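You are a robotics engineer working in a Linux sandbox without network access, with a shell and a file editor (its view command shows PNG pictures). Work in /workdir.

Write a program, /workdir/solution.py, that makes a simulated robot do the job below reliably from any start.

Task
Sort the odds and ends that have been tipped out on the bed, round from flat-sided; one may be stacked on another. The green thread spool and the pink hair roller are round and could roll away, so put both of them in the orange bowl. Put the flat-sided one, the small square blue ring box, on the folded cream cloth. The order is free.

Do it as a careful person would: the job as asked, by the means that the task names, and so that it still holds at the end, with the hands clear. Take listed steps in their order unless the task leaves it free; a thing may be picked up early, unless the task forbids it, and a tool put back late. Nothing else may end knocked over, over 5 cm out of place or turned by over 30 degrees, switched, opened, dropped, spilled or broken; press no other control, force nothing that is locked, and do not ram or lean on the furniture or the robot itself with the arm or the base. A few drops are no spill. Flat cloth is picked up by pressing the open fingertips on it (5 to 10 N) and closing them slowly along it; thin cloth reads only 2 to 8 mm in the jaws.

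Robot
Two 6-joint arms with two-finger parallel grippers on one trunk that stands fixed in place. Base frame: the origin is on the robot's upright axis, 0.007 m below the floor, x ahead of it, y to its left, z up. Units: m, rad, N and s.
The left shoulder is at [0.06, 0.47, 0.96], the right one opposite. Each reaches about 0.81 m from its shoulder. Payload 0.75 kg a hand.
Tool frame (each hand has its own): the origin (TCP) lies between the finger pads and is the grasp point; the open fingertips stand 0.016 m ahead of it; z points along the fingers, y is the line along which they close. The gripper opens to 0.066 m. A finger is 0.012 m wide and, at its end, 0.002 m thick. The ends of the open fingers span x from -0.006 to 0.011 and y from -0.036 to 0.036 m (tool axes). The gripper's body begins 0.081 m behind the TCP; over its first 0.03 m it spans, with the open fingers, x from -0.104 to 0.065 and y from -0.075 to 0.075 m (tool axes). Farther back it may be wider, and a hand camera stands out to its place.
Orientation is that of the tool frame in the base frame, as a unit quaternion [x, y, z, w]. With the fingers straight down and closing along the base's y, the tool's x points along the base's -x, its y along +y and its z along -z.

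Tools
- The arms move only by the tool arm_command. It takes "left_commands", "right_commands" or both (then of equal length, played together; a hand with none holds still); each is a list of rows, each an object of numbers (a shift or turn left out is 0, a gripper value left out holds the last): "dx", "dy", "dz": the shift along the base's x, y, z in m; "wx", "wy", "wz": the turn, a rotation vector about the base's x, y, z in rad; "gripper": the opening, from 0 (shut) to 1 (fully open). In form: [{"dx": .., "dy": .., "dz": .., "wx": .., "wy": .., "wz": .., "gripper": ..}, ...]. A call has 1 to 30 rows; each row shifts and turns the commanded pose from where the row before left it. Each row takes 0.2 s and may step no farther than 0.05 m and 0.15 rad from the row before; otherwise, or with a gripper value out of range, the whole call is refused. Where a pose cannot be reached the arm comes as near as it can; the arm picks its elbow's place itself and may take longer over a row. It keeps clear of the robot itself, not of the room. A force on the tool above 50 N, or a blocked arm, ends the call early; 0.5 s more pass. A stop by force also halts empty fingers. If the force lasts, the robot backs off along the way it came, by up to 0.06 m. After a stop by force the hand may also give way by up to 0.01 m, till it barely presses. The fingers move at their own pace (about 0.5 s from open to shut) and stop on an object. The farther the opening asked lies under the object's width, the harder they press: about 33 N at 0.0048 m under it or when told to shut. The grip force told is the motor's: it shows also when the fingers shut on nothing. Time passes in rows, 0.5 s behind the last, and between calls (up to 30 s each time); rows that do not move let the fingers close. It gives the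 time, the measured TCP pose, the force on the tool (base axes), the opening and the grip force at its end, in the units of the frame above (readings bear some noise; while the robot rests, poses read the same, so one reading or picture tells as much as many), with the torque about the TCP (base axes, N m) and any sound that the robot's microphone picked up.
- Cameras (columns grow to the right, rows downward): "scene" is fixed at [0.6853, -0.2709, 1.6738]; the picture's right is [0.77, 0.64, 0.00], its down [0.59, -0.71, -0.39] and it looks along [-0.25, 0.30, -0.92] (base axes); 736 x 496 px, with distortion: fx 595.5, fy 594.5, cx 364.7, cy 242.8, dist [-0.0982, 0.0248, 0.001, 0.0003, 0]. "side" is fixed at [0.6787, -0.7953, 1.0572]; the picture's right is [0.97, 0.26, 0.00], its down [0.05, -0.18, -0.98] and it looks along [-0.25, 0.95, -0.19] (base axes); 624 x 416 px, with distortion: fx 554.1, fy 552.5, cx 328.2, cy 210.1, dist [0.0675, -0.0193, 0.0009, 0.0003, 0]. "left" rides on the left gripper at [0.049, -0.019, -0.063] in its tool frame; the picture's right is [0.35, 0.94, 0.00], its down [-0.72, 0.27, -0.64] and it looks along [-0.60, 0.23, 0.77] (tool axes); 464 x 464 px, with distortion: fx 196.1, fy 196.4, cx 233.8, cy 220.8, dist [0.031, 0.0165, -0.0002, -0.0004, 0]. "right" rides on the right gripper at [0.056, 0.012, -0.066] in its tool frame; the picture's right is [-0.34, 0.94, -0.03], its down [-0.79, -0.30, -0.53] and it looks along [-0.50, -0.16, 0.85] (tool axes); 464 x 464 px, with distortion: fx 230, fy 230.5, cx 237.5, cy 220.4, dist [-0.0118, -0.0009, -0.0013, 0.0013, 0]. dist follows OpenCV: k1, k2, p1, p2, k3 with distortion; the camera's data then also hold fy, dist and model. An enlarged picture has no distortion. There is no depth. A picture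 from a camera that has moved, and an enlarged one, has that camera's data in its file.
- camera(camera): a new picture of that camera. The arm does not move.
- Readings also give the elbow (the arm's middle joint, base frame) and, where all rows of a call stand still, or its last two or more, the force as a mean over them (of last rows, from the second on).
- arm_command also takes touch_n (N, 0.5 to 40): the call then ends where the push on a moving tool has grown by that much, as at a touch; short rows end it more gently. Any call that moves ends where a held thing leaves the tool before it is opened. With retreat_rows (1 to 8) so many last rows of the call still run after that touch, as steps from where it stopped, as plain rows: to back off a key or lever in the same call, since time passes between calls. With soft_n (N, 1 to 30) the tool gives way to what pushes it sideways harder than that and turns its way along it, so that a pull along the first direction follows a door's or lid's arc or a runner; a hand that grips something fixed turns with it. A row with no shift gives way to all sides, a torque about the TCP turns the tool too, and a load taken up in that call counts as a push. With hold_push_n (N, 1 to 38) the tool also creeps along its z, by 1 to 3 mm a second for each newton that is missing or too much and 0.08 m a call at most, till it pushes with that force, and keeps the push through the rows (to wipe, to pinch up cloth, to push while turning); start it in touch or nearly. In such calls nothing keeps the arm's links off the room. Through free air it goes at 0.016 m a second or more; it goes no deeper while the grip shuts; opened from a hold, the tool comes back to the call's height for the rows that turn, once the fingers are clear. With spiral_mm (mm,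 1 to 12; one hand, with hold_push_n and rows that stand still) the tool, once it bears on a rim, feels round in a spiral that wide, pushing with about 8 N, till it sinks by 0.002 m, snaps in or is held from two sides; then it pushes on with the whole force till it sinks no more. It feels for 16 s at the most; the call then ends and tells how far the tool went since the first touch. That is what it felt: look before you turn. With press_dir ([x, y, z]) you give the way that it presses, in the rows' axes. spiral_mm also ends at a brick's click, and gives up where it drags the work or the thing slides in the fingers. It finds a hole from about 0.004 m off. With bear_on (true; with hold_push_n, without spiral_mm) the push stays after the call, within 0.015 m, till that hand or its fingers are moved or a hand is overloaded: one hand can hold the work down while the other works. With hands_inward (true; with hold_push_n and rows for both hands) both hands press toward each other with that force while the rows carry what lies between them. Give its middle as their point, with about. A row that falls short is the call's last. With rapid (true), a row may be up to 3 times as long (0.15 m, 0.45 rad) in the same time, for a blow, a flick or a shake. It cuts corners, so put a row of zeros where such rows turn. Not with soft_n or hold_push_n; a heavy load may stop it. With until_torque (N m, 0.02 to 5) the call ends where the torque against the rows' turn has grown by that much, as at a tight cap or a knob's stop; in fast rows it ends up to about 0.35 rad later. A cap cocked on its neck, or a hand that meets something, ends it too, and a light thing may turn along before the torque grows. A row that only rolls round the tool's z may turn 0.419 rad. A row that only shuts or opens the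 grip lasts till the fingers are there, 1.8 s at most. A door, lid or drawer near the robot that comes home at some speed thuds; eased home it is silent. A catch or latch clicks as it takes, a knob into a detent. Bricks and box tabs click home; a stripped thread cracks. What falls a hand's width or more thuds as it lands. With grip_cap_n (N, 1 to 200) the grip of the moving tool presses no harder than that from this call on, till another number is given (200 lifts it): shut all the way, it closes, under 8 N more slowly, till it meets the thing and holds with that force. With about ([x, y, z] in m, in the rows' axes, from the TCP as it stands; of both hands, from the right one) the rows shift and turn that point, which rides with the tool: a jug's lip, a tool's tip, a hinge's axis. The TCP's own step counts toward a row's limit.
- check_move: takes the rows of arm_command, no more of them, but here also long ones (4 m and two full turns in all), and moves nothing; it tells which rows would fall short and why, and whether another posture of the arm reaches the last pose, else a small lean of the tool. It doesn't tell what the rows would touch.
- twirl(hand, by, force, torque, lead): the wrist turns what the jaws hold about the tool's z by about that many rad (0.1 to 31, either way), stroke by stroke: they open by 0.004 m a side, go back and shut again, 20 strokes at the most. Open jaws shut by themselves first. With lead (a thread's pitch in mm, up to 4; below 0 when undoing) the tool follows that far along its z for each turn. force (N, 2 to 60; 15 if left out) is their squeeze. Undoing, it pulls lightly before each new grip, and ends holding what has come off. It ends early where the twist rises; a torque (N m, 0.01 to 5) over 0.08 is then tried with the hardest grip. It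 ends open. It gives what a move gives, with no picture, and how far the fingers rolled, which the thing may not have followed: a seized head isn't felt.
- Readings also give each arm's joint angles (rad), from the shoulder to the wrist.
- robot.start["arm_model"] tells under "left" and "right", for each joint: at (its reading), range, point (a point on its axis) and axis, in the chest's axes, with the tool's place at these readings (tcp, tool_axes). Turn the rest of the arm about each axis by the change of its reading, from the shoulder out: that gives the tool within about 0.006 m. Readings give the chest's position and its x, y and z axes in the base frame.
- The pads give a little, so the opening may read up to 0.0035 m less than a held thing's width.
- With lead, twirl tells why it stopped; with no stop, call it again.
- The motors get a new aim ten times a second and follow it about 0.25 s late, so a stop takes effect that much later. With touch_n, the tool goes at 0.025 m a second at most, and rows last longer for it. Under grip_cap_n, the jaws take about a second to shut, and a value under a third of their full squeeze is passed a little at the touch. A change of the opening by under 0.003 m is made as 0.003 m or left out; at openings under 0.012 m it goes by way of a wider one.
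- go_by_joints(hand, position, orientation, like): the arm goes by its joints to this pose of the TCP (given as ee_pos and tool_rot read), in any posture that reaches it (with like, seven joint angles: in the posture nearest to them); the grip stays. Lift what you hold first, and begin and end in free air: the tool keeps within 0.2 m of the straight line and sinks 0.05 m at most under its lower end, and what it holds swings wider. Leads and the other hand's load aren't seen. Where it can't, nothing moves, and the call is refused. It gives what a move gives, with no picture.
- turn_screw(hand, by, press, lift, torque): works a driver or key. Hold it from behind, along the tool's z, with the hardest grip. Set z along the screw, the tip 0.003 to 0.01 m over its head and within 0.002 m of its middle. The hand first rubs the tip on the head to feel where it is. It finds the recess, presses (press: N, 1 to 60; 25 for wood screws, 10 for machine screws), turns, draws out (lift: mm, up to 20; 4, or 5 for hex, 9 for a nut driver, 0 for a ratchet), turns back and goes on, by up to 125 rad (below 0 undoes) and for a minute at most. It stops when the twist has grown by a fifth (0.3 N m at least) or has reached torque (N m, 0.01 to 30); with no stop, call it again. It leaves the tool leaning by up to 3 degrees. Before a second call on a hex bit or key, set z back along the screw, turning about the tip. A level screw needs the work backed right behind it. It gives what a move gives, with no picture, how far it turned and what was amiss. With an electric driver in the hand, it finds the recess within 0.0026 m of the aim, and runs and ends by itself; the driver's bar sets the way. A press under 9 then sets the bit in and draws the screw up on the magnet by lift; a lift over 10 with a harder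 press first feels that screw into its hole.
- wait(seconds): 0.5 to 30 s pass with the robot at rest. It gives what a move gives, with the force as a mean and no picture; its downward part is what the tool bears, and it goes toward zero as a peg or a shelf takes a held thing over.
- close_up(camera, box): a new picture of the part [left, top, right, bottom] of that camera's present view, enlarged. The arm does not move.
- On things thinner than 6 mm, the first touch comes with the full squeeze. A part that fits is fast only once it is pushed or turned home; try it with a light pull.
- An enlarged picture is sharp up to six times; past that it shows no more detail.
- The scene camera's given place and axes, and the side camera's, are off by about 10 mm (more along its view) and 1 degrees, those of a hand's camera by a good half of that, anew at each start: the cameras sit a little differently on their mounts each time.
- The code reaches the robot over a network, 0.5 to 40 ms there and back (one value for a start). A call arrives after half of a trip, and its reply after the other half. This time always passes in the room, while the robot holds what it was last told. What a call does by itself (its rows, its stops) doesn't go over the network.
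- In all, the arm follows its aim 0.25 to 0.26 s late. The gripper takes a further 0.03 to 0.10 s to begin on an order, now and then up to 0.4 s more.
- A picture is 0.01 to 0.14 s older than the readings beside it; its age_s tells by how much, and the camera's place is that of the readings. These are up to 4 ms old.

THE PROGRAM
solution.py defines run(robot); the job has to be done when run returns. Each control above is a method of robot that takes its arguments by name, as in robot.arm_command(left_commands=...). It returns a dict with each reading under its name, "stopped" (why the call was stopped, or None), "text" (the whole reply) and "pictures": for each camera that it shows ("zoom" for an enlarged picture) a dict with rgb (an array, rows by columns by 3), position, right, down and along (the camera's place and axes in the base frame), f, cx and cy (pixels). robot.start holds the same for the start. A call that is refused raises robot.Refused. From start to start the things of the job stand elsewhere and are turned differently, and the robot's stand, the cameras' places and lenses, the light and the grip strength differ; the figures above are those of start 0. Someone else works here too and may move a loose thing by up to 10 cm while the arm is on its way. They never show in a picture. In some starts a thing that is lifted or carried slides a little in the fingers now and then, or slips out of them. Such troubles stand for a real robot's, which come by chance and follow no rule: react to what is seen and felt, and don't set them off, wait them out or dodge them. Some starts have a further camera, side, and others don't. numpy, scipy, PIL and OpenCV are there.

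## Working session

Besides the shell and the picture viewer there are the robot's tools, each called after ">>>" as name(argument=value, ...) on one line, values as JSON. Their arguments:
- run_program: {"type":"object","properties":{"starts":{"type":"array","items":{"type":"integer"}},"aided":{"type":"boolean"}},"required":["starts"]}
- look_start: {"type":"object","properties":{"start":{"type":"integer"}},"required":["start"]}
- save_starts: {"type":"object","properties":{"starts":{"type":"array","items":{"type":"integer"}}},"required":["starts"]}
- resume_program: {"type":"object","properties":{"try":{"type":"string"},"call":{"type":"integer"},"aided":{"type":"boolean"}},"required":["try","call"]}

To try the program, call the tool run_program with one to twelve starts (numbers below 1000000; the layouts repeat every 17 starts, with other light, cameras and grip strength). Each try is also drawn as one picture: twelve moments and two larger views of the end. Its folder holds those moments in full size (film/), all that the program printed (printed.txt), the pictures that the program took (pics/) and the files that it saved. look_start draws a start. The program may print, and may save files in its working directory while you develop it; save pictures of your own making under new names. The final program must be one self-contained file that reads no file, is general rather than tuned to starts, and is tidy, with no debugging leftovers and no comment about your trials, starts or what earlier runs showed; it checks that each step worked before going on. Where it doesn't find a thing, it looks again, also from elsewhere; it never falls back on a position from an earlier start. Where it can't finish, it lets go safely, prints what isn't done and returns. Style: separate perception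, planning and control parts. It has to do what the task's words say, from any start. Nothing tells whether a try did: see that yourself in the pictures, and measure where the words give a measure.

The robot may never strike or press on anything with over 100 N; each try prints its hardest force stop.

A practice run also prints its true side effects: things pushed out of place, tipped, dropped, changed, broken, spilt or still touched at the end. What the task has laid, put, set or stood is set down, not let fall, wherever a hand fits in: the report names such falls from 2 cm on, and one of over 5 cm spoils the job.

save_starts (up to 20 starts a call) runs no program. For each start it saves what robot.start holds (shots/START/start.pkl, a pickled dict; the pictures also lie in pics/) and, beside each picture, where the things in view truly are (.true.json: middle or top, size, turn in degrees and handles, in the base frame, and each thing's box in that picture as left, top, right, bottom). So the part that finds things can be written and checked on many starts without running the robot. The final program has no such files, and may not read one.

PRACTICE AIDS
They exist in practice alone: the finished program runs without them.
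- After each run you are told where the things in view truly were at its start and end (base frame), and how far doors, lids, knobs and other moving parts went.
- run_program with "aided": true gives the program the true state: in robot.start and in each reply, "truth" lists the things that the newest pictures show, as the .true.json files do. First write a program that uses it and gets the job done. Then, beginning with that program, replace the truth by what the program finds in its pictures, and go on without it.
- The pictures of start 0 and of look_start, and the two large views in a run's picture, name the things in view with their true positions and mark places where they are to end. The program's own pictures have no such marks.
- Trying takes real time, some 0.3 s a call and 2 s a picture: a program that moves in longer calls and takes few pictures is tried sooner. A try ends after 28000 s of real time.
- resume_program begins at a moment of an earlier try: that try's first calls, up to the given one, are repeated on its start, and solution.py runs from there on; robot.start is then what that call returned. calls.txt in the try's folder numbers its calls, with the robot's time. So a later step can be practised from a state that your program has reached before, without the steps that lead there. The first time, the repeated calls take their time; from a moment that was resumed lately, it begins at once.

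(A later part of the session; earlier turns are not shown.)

```bash
cd /workdir; mkdir -p dev view; cat > dev/sheet.py <<'E'
import pickle,json,os,sys,numpy as np,cv2
def load(s):
    return pickle.load(open(f'/workdir/shots/{s}/start.pkl','rb'))
def truth(s):
    out={}
    for c in ('left','right','side','scene'):
        f=f'/workdir/shots/{s}/pics/000_{c}.true.json'
        if os.path.exists(f):
            for t in json.load(open(f))['things']: out[t['name']]=t
    return out
def starts():
    return [s for s in sorted(map(int,os.listdir('/workdir/shots'))) if os.path.exists(f'/workdir/shots/{s}/start.pkl')]
def grid(ims,n,name):
    h=max(i.shape[0] for i in ims); w=max(i.shape[1] for i in ims)
    R=(len(ims)+n-1)//n
    G=np.zeros((R*h,n*w,3),np.uint8)
    for k,i in enumerate(ims): G[(k//n)*h:(k//n)*h+i.shape[0],(k%n)*w:(k%n)*w+i.shape[1]]=i
    cv2.imwrite('/workdir/view/'+name,G[:,:,::-1])
if __name__=='__main__':
    S=starts()
    ims=[];cr=[]
    for s in S:
        d=load(s);t=truth(s);im=d['pictures']['scene']['rgb'].copy()
        p=d['pictures']['scene']
        print(s,p['position'],p['along'],p['f'],im.shape,list(d['pictures']),[ (d['pictures'][c]['f'],d['pictures'][c]['rgb'].shape) for c in('left','right')],d['left_ee_pos'],d['right_ee_pos'])
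        b=t['thread spool']['box'];b2=t['hair roller']['box'];cx=(b[0]+b[2]+b2[0]+b2[2])//4;cy=(b[1]+b[3]+b2[1]+b2[3])//4
        c=cv2.resize(im[cy-60:cy+60,cx-60:cx+60],None,fx=2.7,fy=2.7,interpolation=cv2.INTER_CUBIC)
        cv2.putText(c,str(s),(5,20),0,.7,(255,255,0),2);cr.append(c)
        im=cv2.resize(im,None,fx=.6,fy=.6,interpolation=cv2.INTER_AREA);cv2.putText(im,str(s),(5,20),0,.7,(255,255,0),2);ims.append(im)
    grid(ims[:16],4,'scenes.png');grid(cr,5,'crops.png')
E
python3 dev/sheet.py
```

```text
0 [ 0.6853 -0.2709  1.6738] [-0.2492  0.2998 -0.9209] 595.5 (496, 736, 3) ['scene', 'right', 'left', 'side'] [(196.1, (464, 464, 3)), (230.0, (464, 464, 3))] [0.3361, 0.112, 1.051] [0.3186, -0.1549, 1.0412]
1 [ 0.3272 -0.1183  1.7398] [ 0.0661 -0.0374 -0.9971] 594.4 (496, 736, 3) ['scene', 'right', 'left', 'side'] [(249.6, (464, 464, 3)), (194.6, (464, 464, 3))] [0.2849, 0.0545, 1.0669] [0.3272, -0.2607, 1.0913]
2 [0.4021 0.0685 1.7118] [-0.0742 -0.2403 -0.9679] 511.9 (496, 736, 3) ['scene', 'right', 'left', 'side'] [(237.1, (464, 464, 3)), (226.9, (464, 464, 3))] [0.3538, -0.0123, 0.9783] [0.3604, -0.3952, 1.0675]
3 [ 0.5446 -0.0084  1.7007] [-0.217  -0.1568 -0.9635] 539.0 (496, 736, 3) ['scene', 'right', 'left', 'side'] [(226.9, (464, 464, 3)), (265.9, (464, 464, 3))] [0.3537, -0.0054, 0.9689] [0.3407, -0.3489, 1.0698]
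4 [ 0.7892 -0.0313  1.9974] [-0.3537 -0.0855 -0.9314] 665.5 (496, 736, 3) ['scene', 'right', 'left', 'side'] [(220.7, (464, 464, 3)), (216.7, (464, 464, 3))] [0.3536, 0.0199, 0.9694] [0.3821, -0.4177, 1.0678]
5 [0.6128 0.0365 1.6799] [-0.2824 -0.1421 -0.9487] 565.2 (496, 736, 3) ['scene', 'right', 'left', 'side'] [(244.7, (464, 464, 3)), (260.1, (464, 464, 3))] [0.3526, 0.033, 1.0051] [0.4222, -0.3287, 1.0124]
7 [ 0.5929 -0.0206  1.7007] [-0.1478 -0.1535 -0.977 ] 529.5 (496, 736, 3) ['scene', 'right', 'left', 'side'] [(220.9, (464, 464, 3)), (240.4, (464, 464, 3))] [0.3412, 0.0949, 1.0024] [0.3452, -0.2366, 1.0784]
8 [ 0.6269 -0.1987  1.6838] [-0.3058  0.0983 -0.947 ] 645.9 (496, 736, 3) ['scene', 'right', 'left', 'side'] [(221.5, (464, 464, 3)), (233.8, (464, 464, 3))] [0.3523, 0.031, 0.9604] [0.3382, -0.3071, 0.9944]
9 [ 0.4463 -0.0488  1.7367] [-0.0388 -0.0702 -0.9968] 566.7 (496, 736, 3) ['scene', 'right', 'left', 'side'] [(216.4, (464, 464, 3)), (246.5, (464, 464, 3))] [0.2844, 0.0575, 1.0439] [0.4654, -0.3583, 0.9971]
11 [0.4459 0.1598 1.6993] [-0.1026 -0.2668 -0.9583] 529.5 (496, 736, 3) ['scene', 'right', 'left', 'side'] [(198.8, (464, 464, 3)), (206.7, (464, 464, 3))] [0.3498, 0.0525, 0.9726] [0.3767, -0.317, 1.0827]
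13 [ 0.6287 -0.2754  1.6863] [-0.2361  0.2423 -0.941 ] 652.4 (496, 736, 3) ['scene', 'right', 'left', 'side'] [(233.9, (464, 464, 3)), (217.3, (464, 464, 3))] [0.3456, 0.0777, 1.0064] [0.3549, -0.2215, 1.0573]
14 [ 0.67   -0.2099  1.6779] [-0.3658  0.0858 -0.9267] 620.7 (496, 736, 3) ['scene', 'right', 'left', 'side'] [(222.8, (464, 464, 3)), (266.7, (464, 464, 3))] [0.3486, 0.0608, 1.025] [0.4076, -0.3897, 1.0658]
15 [ 0.5617 -0.0286  1.7278] [-0.1688 -0.0563 -0.984 ] 658.9 (496, 736, 3) ['scene', 'right', 'left', 'side'] [(210.7, (464, 464, 3)), (248.5, (464, 464, 3))] [0.2778, 0.0849, 1.0533] [0.3991, -0.2195, 1.0002]
16 [ 0.5971 -0.0247  1.6946] [-0.2631 -0.0766 -0.9617] 639.5 (496, 736, 3) ['scene', 'right', 'left', 'side'] [(230.1, (464, 464, 3)), (210.1, (464, 464, 3))] [0.3393, 0.1016, 1.0238] [0.3168, -0.1585, 1.0577]
17 [0.6488 0.2613 1.6811] [-0.1676 -0.2557 -0.9521] 551.5 (496, 736, 3) ['scene', 'right', 'left', 'side'] [(201.5, (464, 464, 3)), (219.1, (464, 464, 3))] [0.33, 0.1292, 1.0092] [0.3352, -0.1154, 1.0411]
18 [ 0.4496 -0.1353  1.7391] [-0.1014  0.0201 -0.9946] 626.9 (496, 736, 3) ['scene', 'right', 'left', 'side'] [(271.0, (464, 464, 3)), (254.8, (464, 464, 3))] [0.2886, 0.0303, 1.063] [0.3048, -0.1808, 1.099]
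19 [ 0.5874 -0.3655  1.6826] [-0.2787  0.2816 -0.9182] 627.2 (496, 736, 3) ['scene', 'right', 'left', 'side'] [(217.2, (464, 464, 3)), (250.5, (464, 464, 3))] [0.353, 0.0272, 0.9993] [0.3558, -0.3581, 1.0276]
```

View /workdir/view/scenes.png

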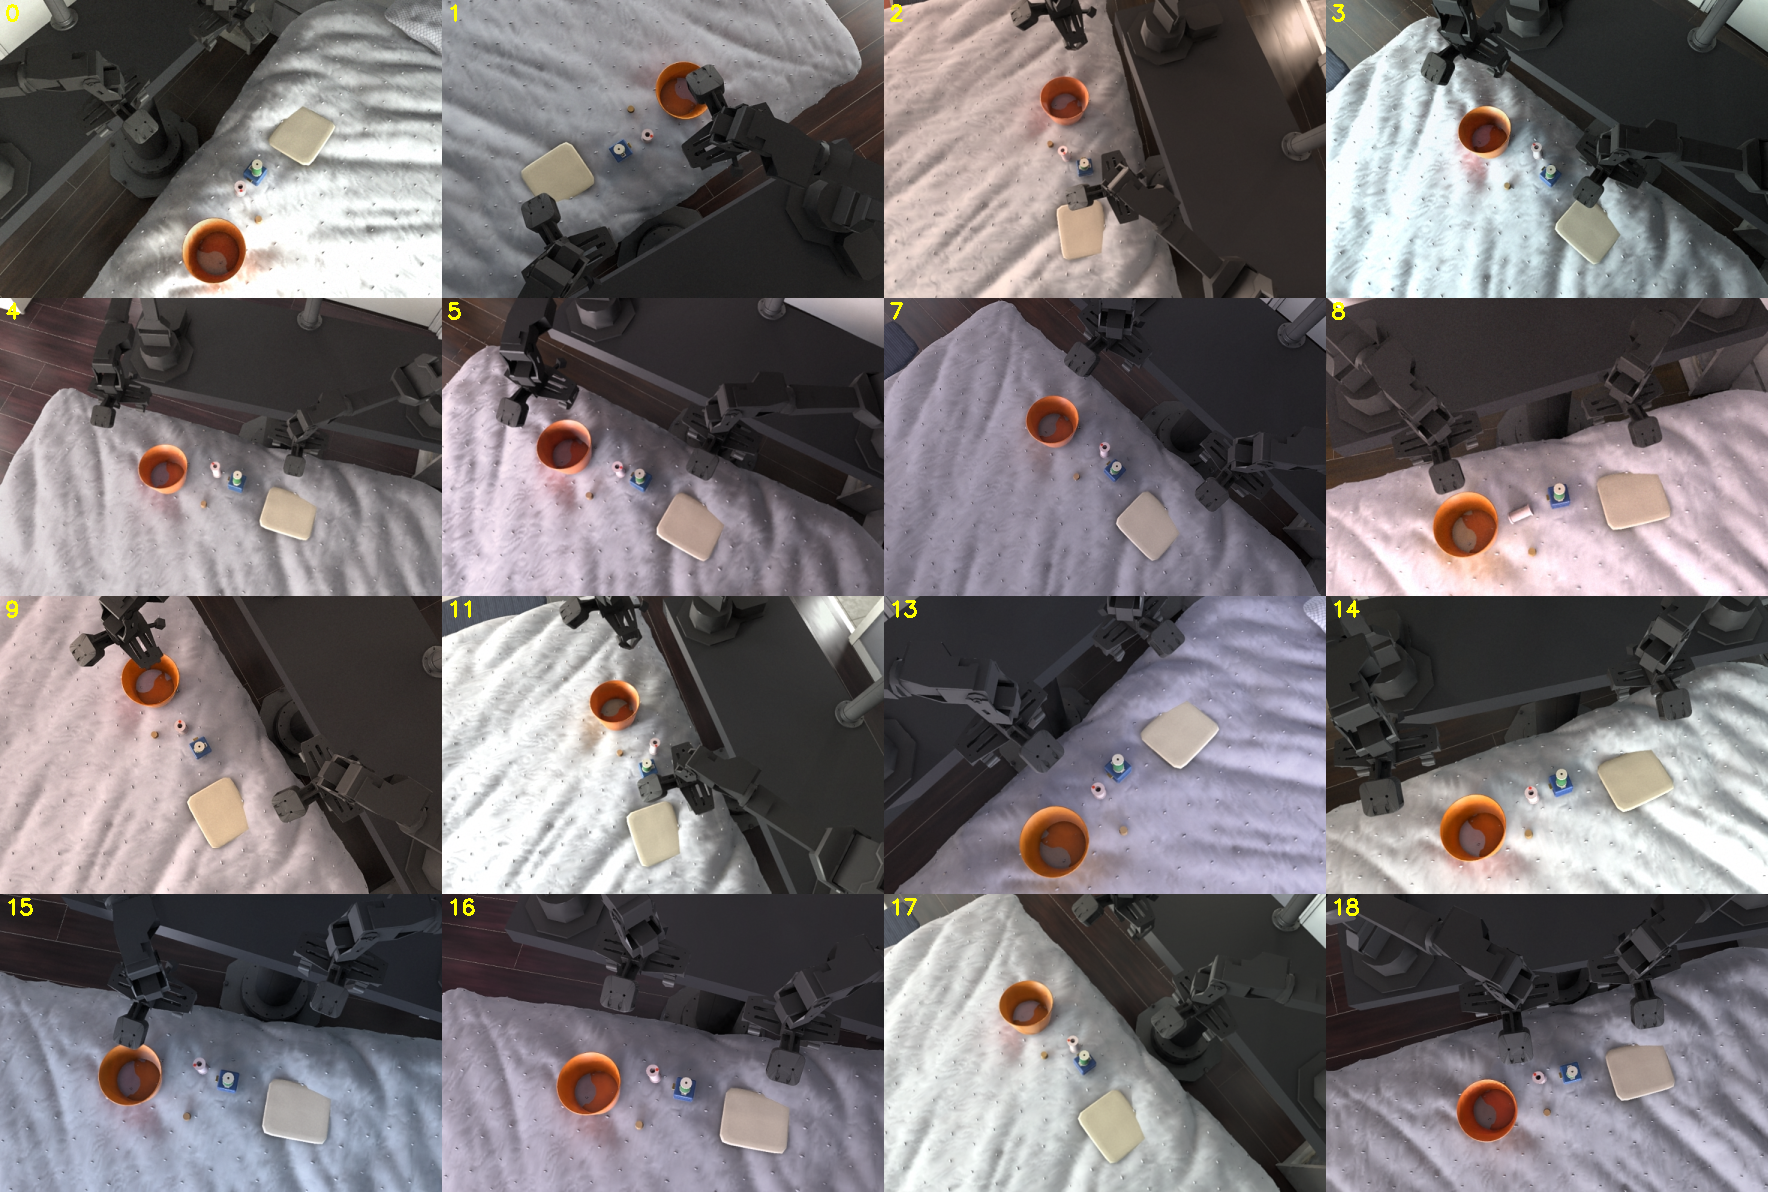

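View /workdir/view/crops.png

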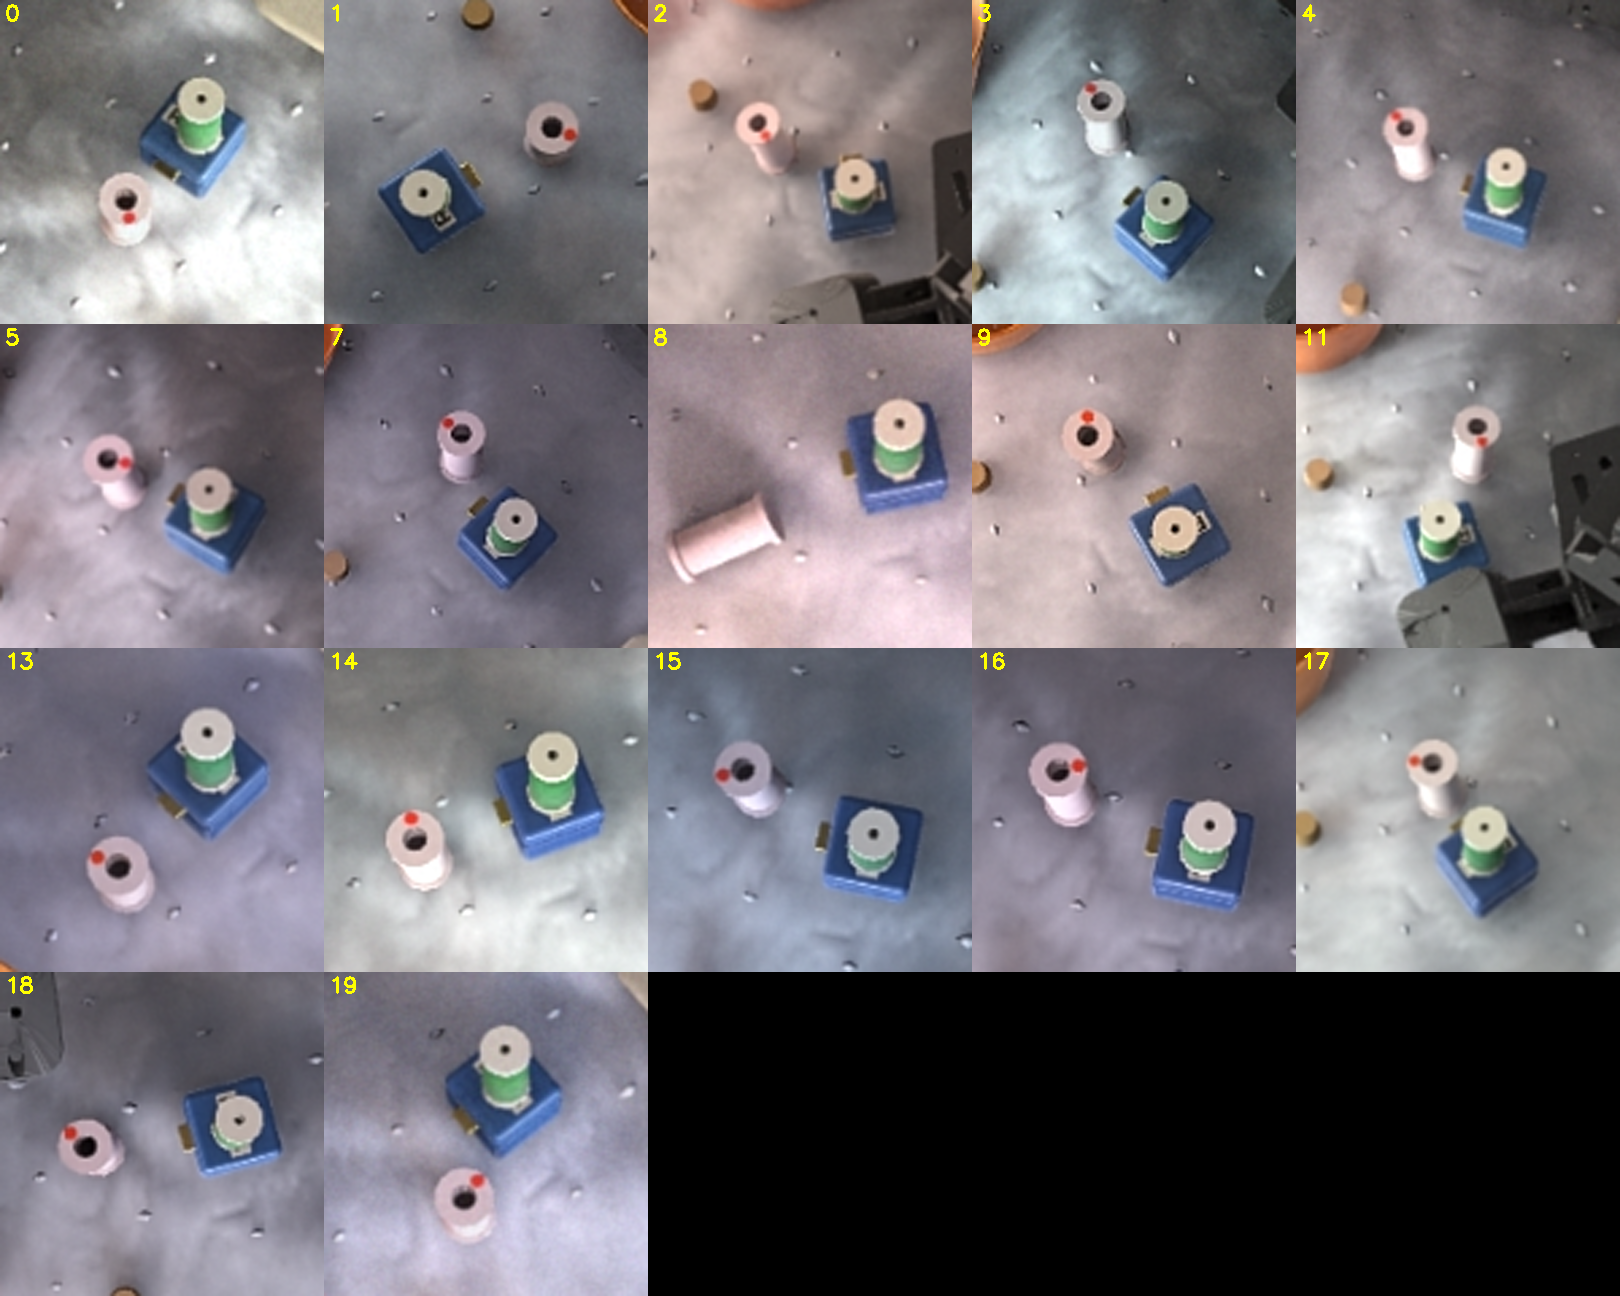

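```bash
cd /workdir; cat > dev/hc.py <<'E'
from sheet import *
from scipy.spatial.transform import Rotation as Rot
np.set_printoptions(precision=3,suppress=True,linewidth=200)
ims=[]
for s in starts():
    d=load(s)
    for h in ('left','right'):
        p=d['pictures'][h];R=Rot.from_quat(d[h+'_tool_rot']).as_matrix();t=np.array(d[h+'_ee_pos'])
        print(s,h,R.T@(p['position']-t),R.T@p['along'],R.T@p['right'],p['f'],p['dist'][:2])
        im=p['rgb'].copy()
        Rc=np.array([p['right'],p['down'],p['along']])
        pts=np.array([[0,0,0],[0,.033,.016],[0,-.033,.016],[0,.033,0],[0,-.033,0]])@R.T+t
        uv,_=cv2.projectPoints((pts-p['position'])@Rc.T,np.zeros(3),np.zeros(3),np.array([[p['f'],0,p['cx']],[0,p['fy'],p['cy']],[0,0,1]]),p['dist'])
        for u in uv[:,0]: cv2.circle(im,(int(round(u[0])),int(round(u[1]))),2,(0,255,0),-1)
        cv2.putText(im,f'{s}{h}',(5,20),0,.7,(255,255,0),2)
        if h=='right': ims.append(im)
grid(ims[:12],4,'hands.png')
im=load(0)['pictures']['side']['rgb'];im2=load(8)['pictures']['side']['rgb']
grid([cv2.resize(i,None,fx=1.4,fy=1.4) for i in (im,im2,load(2)['pictures']['side']['rgb'],load(9)['pictures']['side']['rgb'])],2,'side.png')
E
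cd dev; python3 hc.py
```

```text
0 left [ 0.049 -0.018 -0.062] [-0.595  0.225  0.772] [ 0.355  0.935 -0.   ] 196.1 [0.031 0.017]
0 right [ 0.055  0.011 -0.066] [-0.502 -0.16   0.85 ] [-0.339  0.94  -0.023] 230.0 [-0.012 -0.001]
1 left [ 0.047 -0.007 -0.063] [-0.613  0.22   0.759] [0.344 0.939 0.006] 249.6 [-0.016  0.009]
1 right [ 0.05   0.007 -0.062] [-0.641 -0.103  0.76 ] [-0.28   0.954 -0.107] 194.6 [0.013 0.   ]
2 left [ 0.055 -0.008 -0.062] [-0.515  0.193  0.836] [ 0.328  0.944 -0.016] 237.1 [-0.039  0.004]
2 right [ 0.05   0.018 -0.064] [-0.596 -0.159  0.787] [-0.317  0.947 -0.049] 226.9 [-0.017  0.006]
3 left [ 0.048 -0.015 -0.066] [-0.528  0.116  0.841] [0.272 0.961 0.039] 226.9 [-0.017  0.007]
3 right [ 0.053  0.009 -0.064] [-0.626 -0.177  0.759] [-0.216  0.975  0.049] 265.9 [-0.034  0.004]
4 left [ 0.042 -0.013 -0.06 ] [-0.603  0.099  0.792] [ 0.144  0.99  -0.014] 220.7 [ 0.033 -0.001]
4 right [ 0.046  0.014 -0.063] [-0.582 -0.12   0.804] [-0.312  0.946 -0.084] 216.7 [-0.001 -0.009]
5 left [ 0.051 -0.018 -0.065] [-0.628  0.121  0.768] [0.295 0.951 0.091] 244.7 [-0.018  0.013]
5 right [ 0.055  0.012 -0.065] [-0.549 -0.082  0.832] [-0.221  0.974 -0.049] 260.1 [-0.021 -0.003]
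7 left [ 0.052 -0.015 -0.065] [-0.623  0.123  0.772] [0.239 0.97  0.038] 220.9 [-0.01   0.006]
7 right [ 0.05   0.018 -0.067] [-0.577 -0.198  0.792] [-0.21   0.973  0.091] 240.4 [-0.004 -0.014]
8 left [ 0.05  -0.006 -0.063] [-0.524  0.177  0.833] [ 0.305  0.952 -0.011] 221.5 [-0.03   0.006]
8 right [ 0.045  0.013 -0.062] [-0.611 -0.154  0.776] [-0.324  0.944 -0.067] 233.8 [ 0.007 -0.008]
9 left [ 0.046 -0.009 -0.063] [-0.53   0.183  0.828] [ 0.211  0.974 -0.08 ] 216.4 [-0.037  0.007]
9 right [ 0.043  0.017 -0.062] [-0.645 -0.151  0.749] [-0.239  0.971 -0.01 ] 246.5 [0.012 0.012]
11 left [ 0.055 -0.01  -0.063] [-0.563  0.093  0.821] [0.245 0.968 0.059] 198.8 [-0.014  0.002]
11 right [ 0.048  0.014 -0.066] [-0.559 -0.118  0.82 ] [-0.31   0.948 -0.074] 206.7 [ 0.033 -0.016]
13 left [ 0.052 -0.012 -0.061] [-0.561  0.192  0.805] [0.355 0.934 0.025] 233.9 [ 0.012 -0.009]
13 right [ 0.049  0.007 -0.062] [-0.579 -0.083  0.811] [-0.271  0.958 -0.095] 217.3 [-0.032  0.008]
14 left [ 0.051 -0.019 -0.065] [-0.522  0.143  0.841] [0.284 0.959 0.013] 222.8 [0.009 0.   ]
14 right [ 0.051  0.016 -0.067] [-0.536 -0.158  0.829] [-0.307  0.952 -0.017] 266.7 [-0.025 -0.006]
15 left [ 0.048 -0.006 -0.061] [-0.534  0.185  0.825] [ 0.208  0.974 -0.083] 210.7 [0.015 0.009]
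15 right [ 0.048  0.01  -0.064] [-0.569 -0.207  0.796] [-0.301  0.953  0.033] 248.5 [ 0.001 -0.009]
16 left [ 0.049 -0.012 -0.064] [-0.582  0.179  0.793] [ 0.236  0.971 -0.046] 230.1 [ 0.032 -0.002]
16 right [ 0.052  0.011 -0.062] [-0.615 -0.174  0.769] [-0.284  0.959 -0.011] 210.1 [-0.021  0.009]
17 left [ 0.049 -0.01  -0.062] [-0.589  0.2    0.783] [ 0.236  0.969 -0.07 ] 201.5 [ 0.03  -0.013]
17 right [ 0.051  0.018 -0.064] [-0.614 -0.161  0.773] [-0.278  0.96  -0.021] 219.1 [-0.021  0.005]
18 left [ 0.048 -0.01  -0.061] [-0.527  0.142  0.838] [ 0.186  0.981 -0.049] 271.0 [ 0.007 -0.029]
18 right [ 0.045  0.018 -0.066] [-0.555 -0.152  0.818] [-0.281  0.96  -0.012] 254.8 [ 0.002 -0.007]
19 left [ 0.048 -0.009 -0.061] [-0.562  0.1    0.821] [0.214 0.977 0.027] 217.2 [0.033 0.   ]
19 right [ 0.051  0.011 -0.062] [-0.611 -0.212  0.763] [-0.24   0.968  0.077] 250.5 [-0.015 -0.003]
```

View /workdir/view/hands.png

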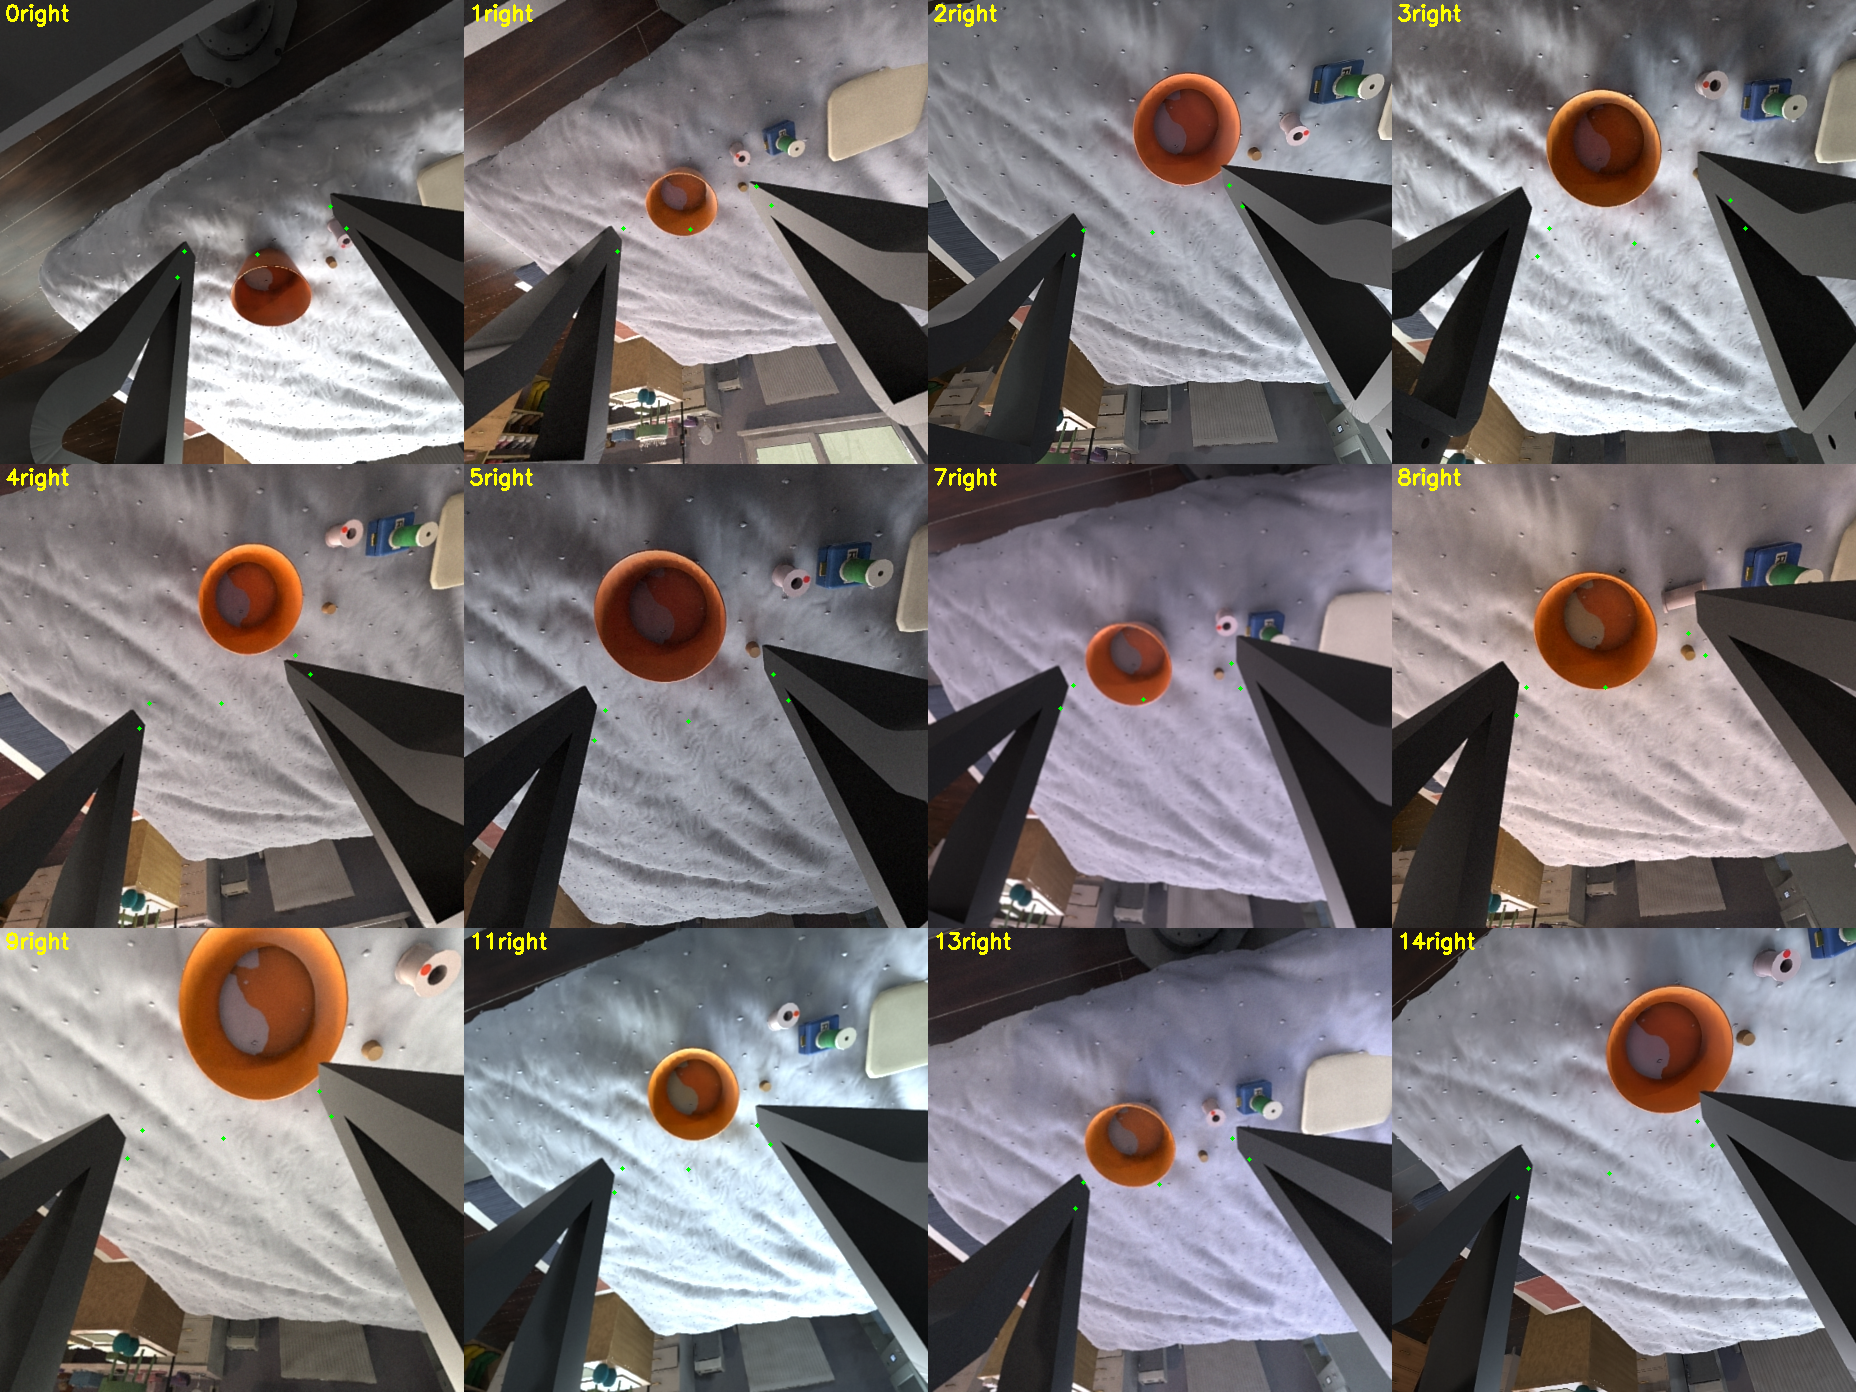

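View /workdir/view/side.png

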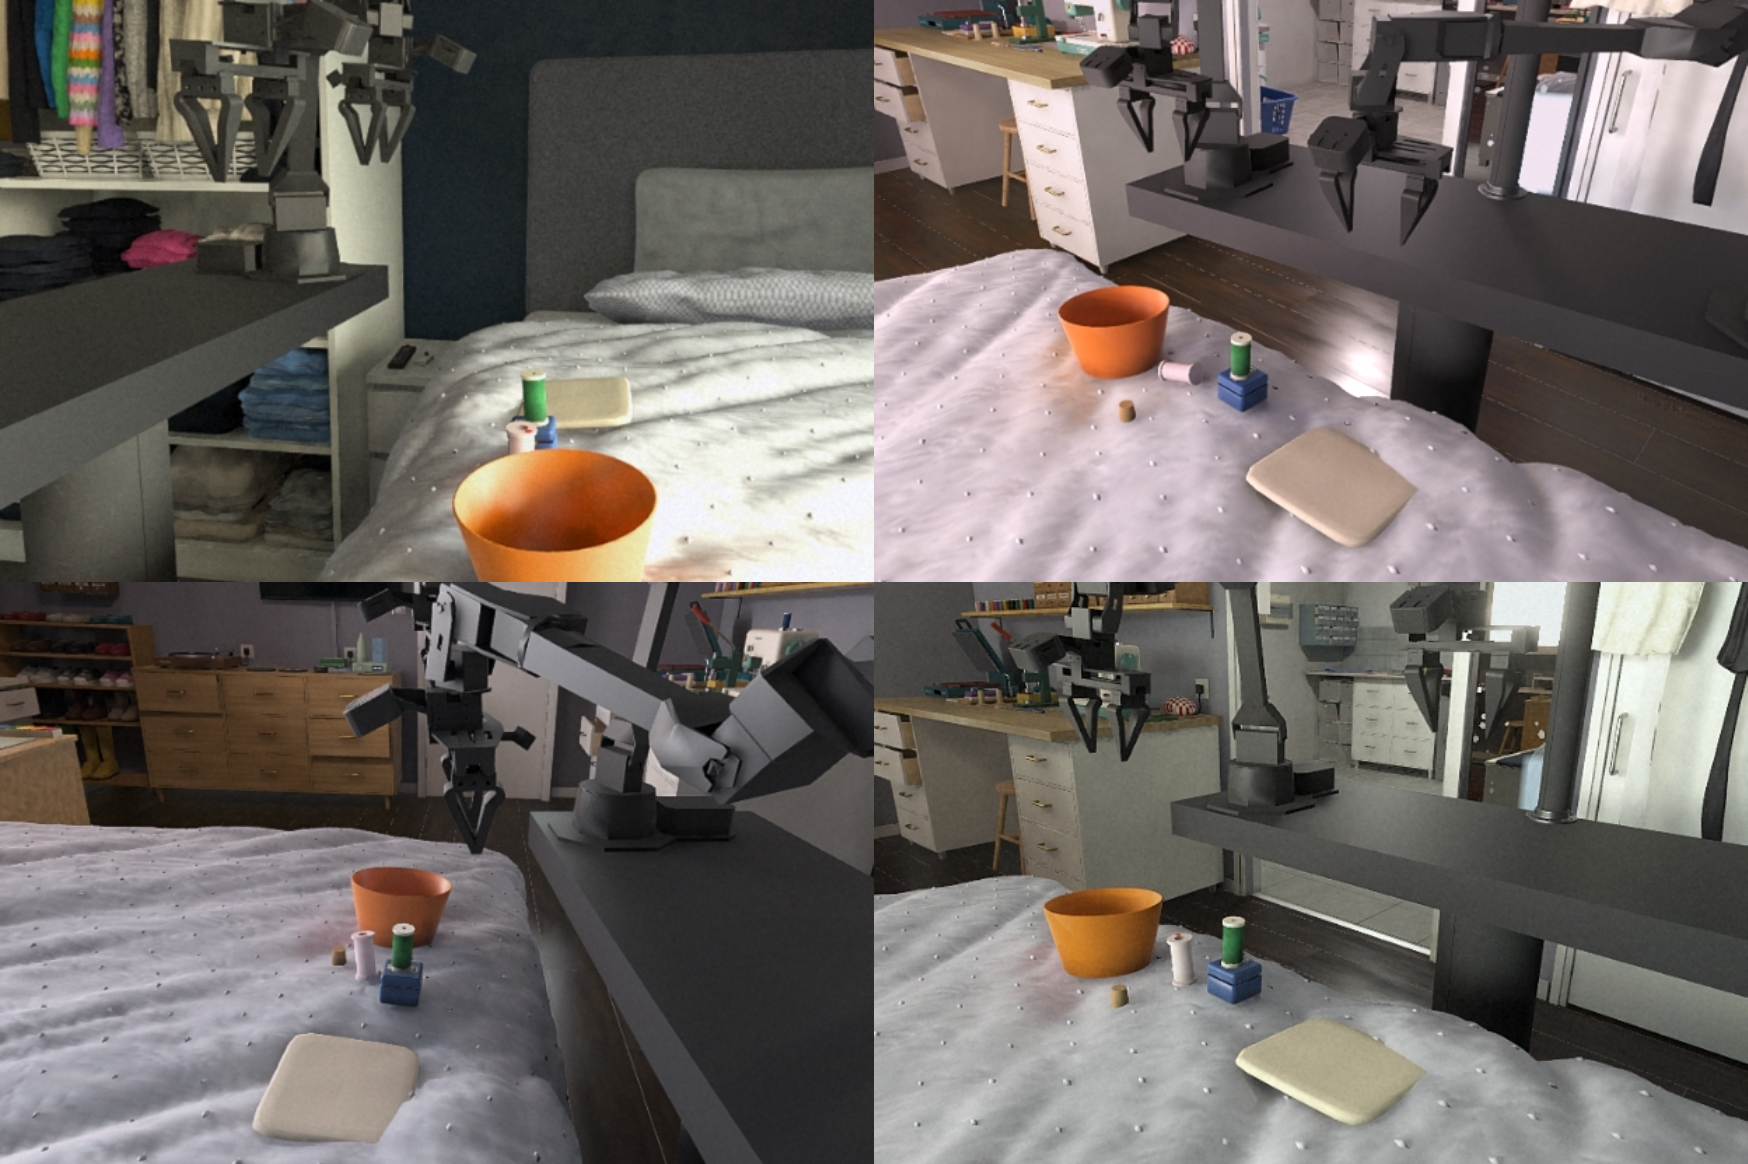

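>>> save_starts(starts=[23,27,29,40,44,46,25,42,36,53,1001,1002,1003,1004,1005,1006,500007,500008,500009,500010])

```text
shots/23: start.pkl, pics/000_scene.true.json, pics/000_right.true.json, pics/000_left.true.json, pics/000_side.true.json
start 27: the simulator could not run this start; take another
shots/29: start.pkl, pics/000_scene.true.json, pics/000_right.true.json, pics/000_left.true.json, pics/000_side.true.json
shots/40: start.pkl, pics/000_scene.true.json, pics/000_right.true.json, pics/000_left.true.json, pics/000_side.true.json
shots/44: start.pkl, pics/000_scene.true.json, pics/000_right.true.json, pics/000_left.true.json, pics/000_side.true.json
start 46: the simulator could not run this start; take another
shots/25: start.pkl, pics/000_scene.true.json, pics/000_right.true.json, pics/000_left.true.json, pics/000_side.true.json
shots/42: start.pkl, pics/000_scene.true.json, pics/000_right.true.json, pics/000_left.true.json, pics/000_side.true.json
shots/36: start.pkl, pics/000_scene.true.json, pics/000_right.true.json, pics/000_left.true.json, pics/000_side.true.json
shots/53: start.pkl, pics/000_scene.true.json, pics/000_right.true.json, pics/000_left.true.json, pics/000_side.true.json
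shots/1001: start.pkl, pics/000_scene.true.json, pics/000_right.true.json, pics/000_left.true.json, pics/000_side.true.json
shots/1002: start.pkl, pics/000_scene.true.json, pics/000_right.true.json, pics/000_left.true.json, pics/000_side.true.json
shots/1003: start.pkl, pics/000_scene.true.json, pics/000_right.true.json, pics/000_left.true.json, pics/000_side.true.json
shots/1004: start.pkl, pics/000_scene.true.json, pics/000_right.true.json, pics/000_left.true.json, pics/000_side.true.json
shots/1005: start.pkl, pics/000_scene.true.json, pics/000_right.true.json, pics/000_left.true.json, pics/000_side.true.json
shots/1006: start.pkl, pics/000_scene.true.json, pics/000_right.true.json, pics/000_left.true.json, pics/000_side.true.json
shots/500007: start.pkl, pics/000_scene.true.json, pics/000_right.true.json, pics/000_left.true.json, pics/000_side.true.json
shots/500008: start.pkl, pics/000_scene.true.json, pics/000_right.true.json, pics/000_left.true.json, pics/000_side.true.json
shots/500009: start.pkl, pics/000_scene.true.json, pics/000_right.true.json, pics/000_left.true.json, pics/000_side.true.json
shots/500010: start.pkl, pics/000_scene.true.json, pics/000_right.true.json, pics/000_left.true.json, pics/000_side.true.json
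```

```bash
cd /workdir; cat > solution.py <<'E'
import numpy as np, pickle, time
from scipy.spatial.transform import Rotation as Rot
LOG=[]
def run(robot):
    st={'r':robot.start}
    def rec(tag,r):
        LOG.append((tag,r)); 
        if 'right_ee_pos' in r: st['r']=r
        return r
    rec('start',robot.start)
    T={t['name']:t for t in robot.start['truth']} if isinstance(robot.start['truth'],list) else None
    print(robot.start['truth'])
    cmd={h:(np.array(robot.start[h+'_ee_pos']),Rot.from_quat(robot.start[h+'_tool_rot'])) for h in ('left','right')}
    def go(h,p,R,g=None,**kw):
        p0,R0=cmd[h]; d=p-p0; w=(R*R0.inv()).as_rotvec()
        n=int(max(1,np.ceil(np.linalg.norm(d)/.03),np.ceil(np.linalg.norm(w)/.12)))
        row=dict(zip(('dx','dy','dz','wx','wy','wz'),map(float,np.r_[d,w]/n)))
        if g is not None: row['gripper']=g
        t=time.time()
        r=rec('go',robot.arm_command(**{h+'_commands':[row]*n},**kw))
        cmd[h]=(p,R)
        print(h,'err mm',np.round((np.array(r[h+'_ee_pos'])-p)*1000,1),'deg',np.round(np.degrees((Rot.from_quat(r[h+'_tool_rot'])*R.inv()).as_rotvec()),1),r[h+'_ft_force'],r['stopped'],r['time'],list(r.get('pictures',{})),round(time.time()-t,1))
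        return r
    def ori(az,tilt):
        return Rot.from_euler('z',az)*Rot.from_euler('y',-tilt)*Rot.from_quat([0,1,0,0])
    r=go('right',cmd['right'][0],cmd['right'][1],0.5); print(r['text']); print(r.keys())
    r=rec('half',robot.camera(camera='right')); print(r['text']); print(r.keys())
    go('right',cmd['right'][0],cmd['right'][1],0.0); rec('shut',robot.camera(camera='right'))
    go('right',cmd['right'][0],cmd['right'][1],1.0); rec('open',robot.camera(camera='right'))
    b=T['thread spool']
    p=robot.start['pictures']['scene']
    for n in ('thread spool','hair roller','drip bowl'):
        v=np.array(T[n]['centre'])-p['position']; u=p['cx']+p['f']*(v@p['right'])/(v@p['along']); w=p['cy']+p['f']*(v@p['down'])/(v@p['along'])
        r=rec('zoom '+n,robot.close_up(camera='scene',box=[int(u-70),int(w-60),int(u+70),int(w+60)])); print(r['text']); print({k:(v if k!='rgb' else v.shape) for k,v in r['pictures']['zoom'].items()})
    c=np.array(T['thread spool']['centre'])
    rad=c[:2]-[.06,-.47]; az=np.arctan2(rad[1],rad[0]); tilt=np.arcsin(np.clip((np.linalg.norm(rad)-.57)/.2,0,1))
    R=ori(az,tilt); z=R.as_matrix()[:,2]; y=R.as_matrix()[:,1]; x=R.as_matrix()[:,0]
    for off in (-.2*z,-.2*z+.05*y,-.2*z-.05*y,-.2*z,-.14*z,-.10*z,-.07*z,-.07*z+.003*y,-.07*z+.006*y,-.07*z,-.07*z+.003*x,-.07*z+.006*x,-.1*z,-.2*z):
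        r=go('right',c+off,R); rec('view',robot.camera(camera='right'))
    print(r['text'])
    r=rec('wait',robot.wait(seconds=1)); print(r['text'])
    c=np.array(T['hair roller']['centre'])
    for off in (-.2*z,-.12*z,-.08*z):
        r=go('right',c+off,R); rec('view',robot.camera(camera='right'))
    r=rec('zoomhand',robot.close_up(camera='right',box=[100,50,400,350]));print({k:(v if k!='rgb' else v.shape) for k,v in r['pictures']['zoom'].items()})
    rec('scene',robot.camera(camera='scene'))
    print(robot.check_move(right_commands=[{'dx':.1},{'dx':.1},{'dx':.1}]))
    go('right',c-.2*z,R)
    pickle.dump(LOG,open('log.pkl','wb'))
E
```

```text
(no output)
```

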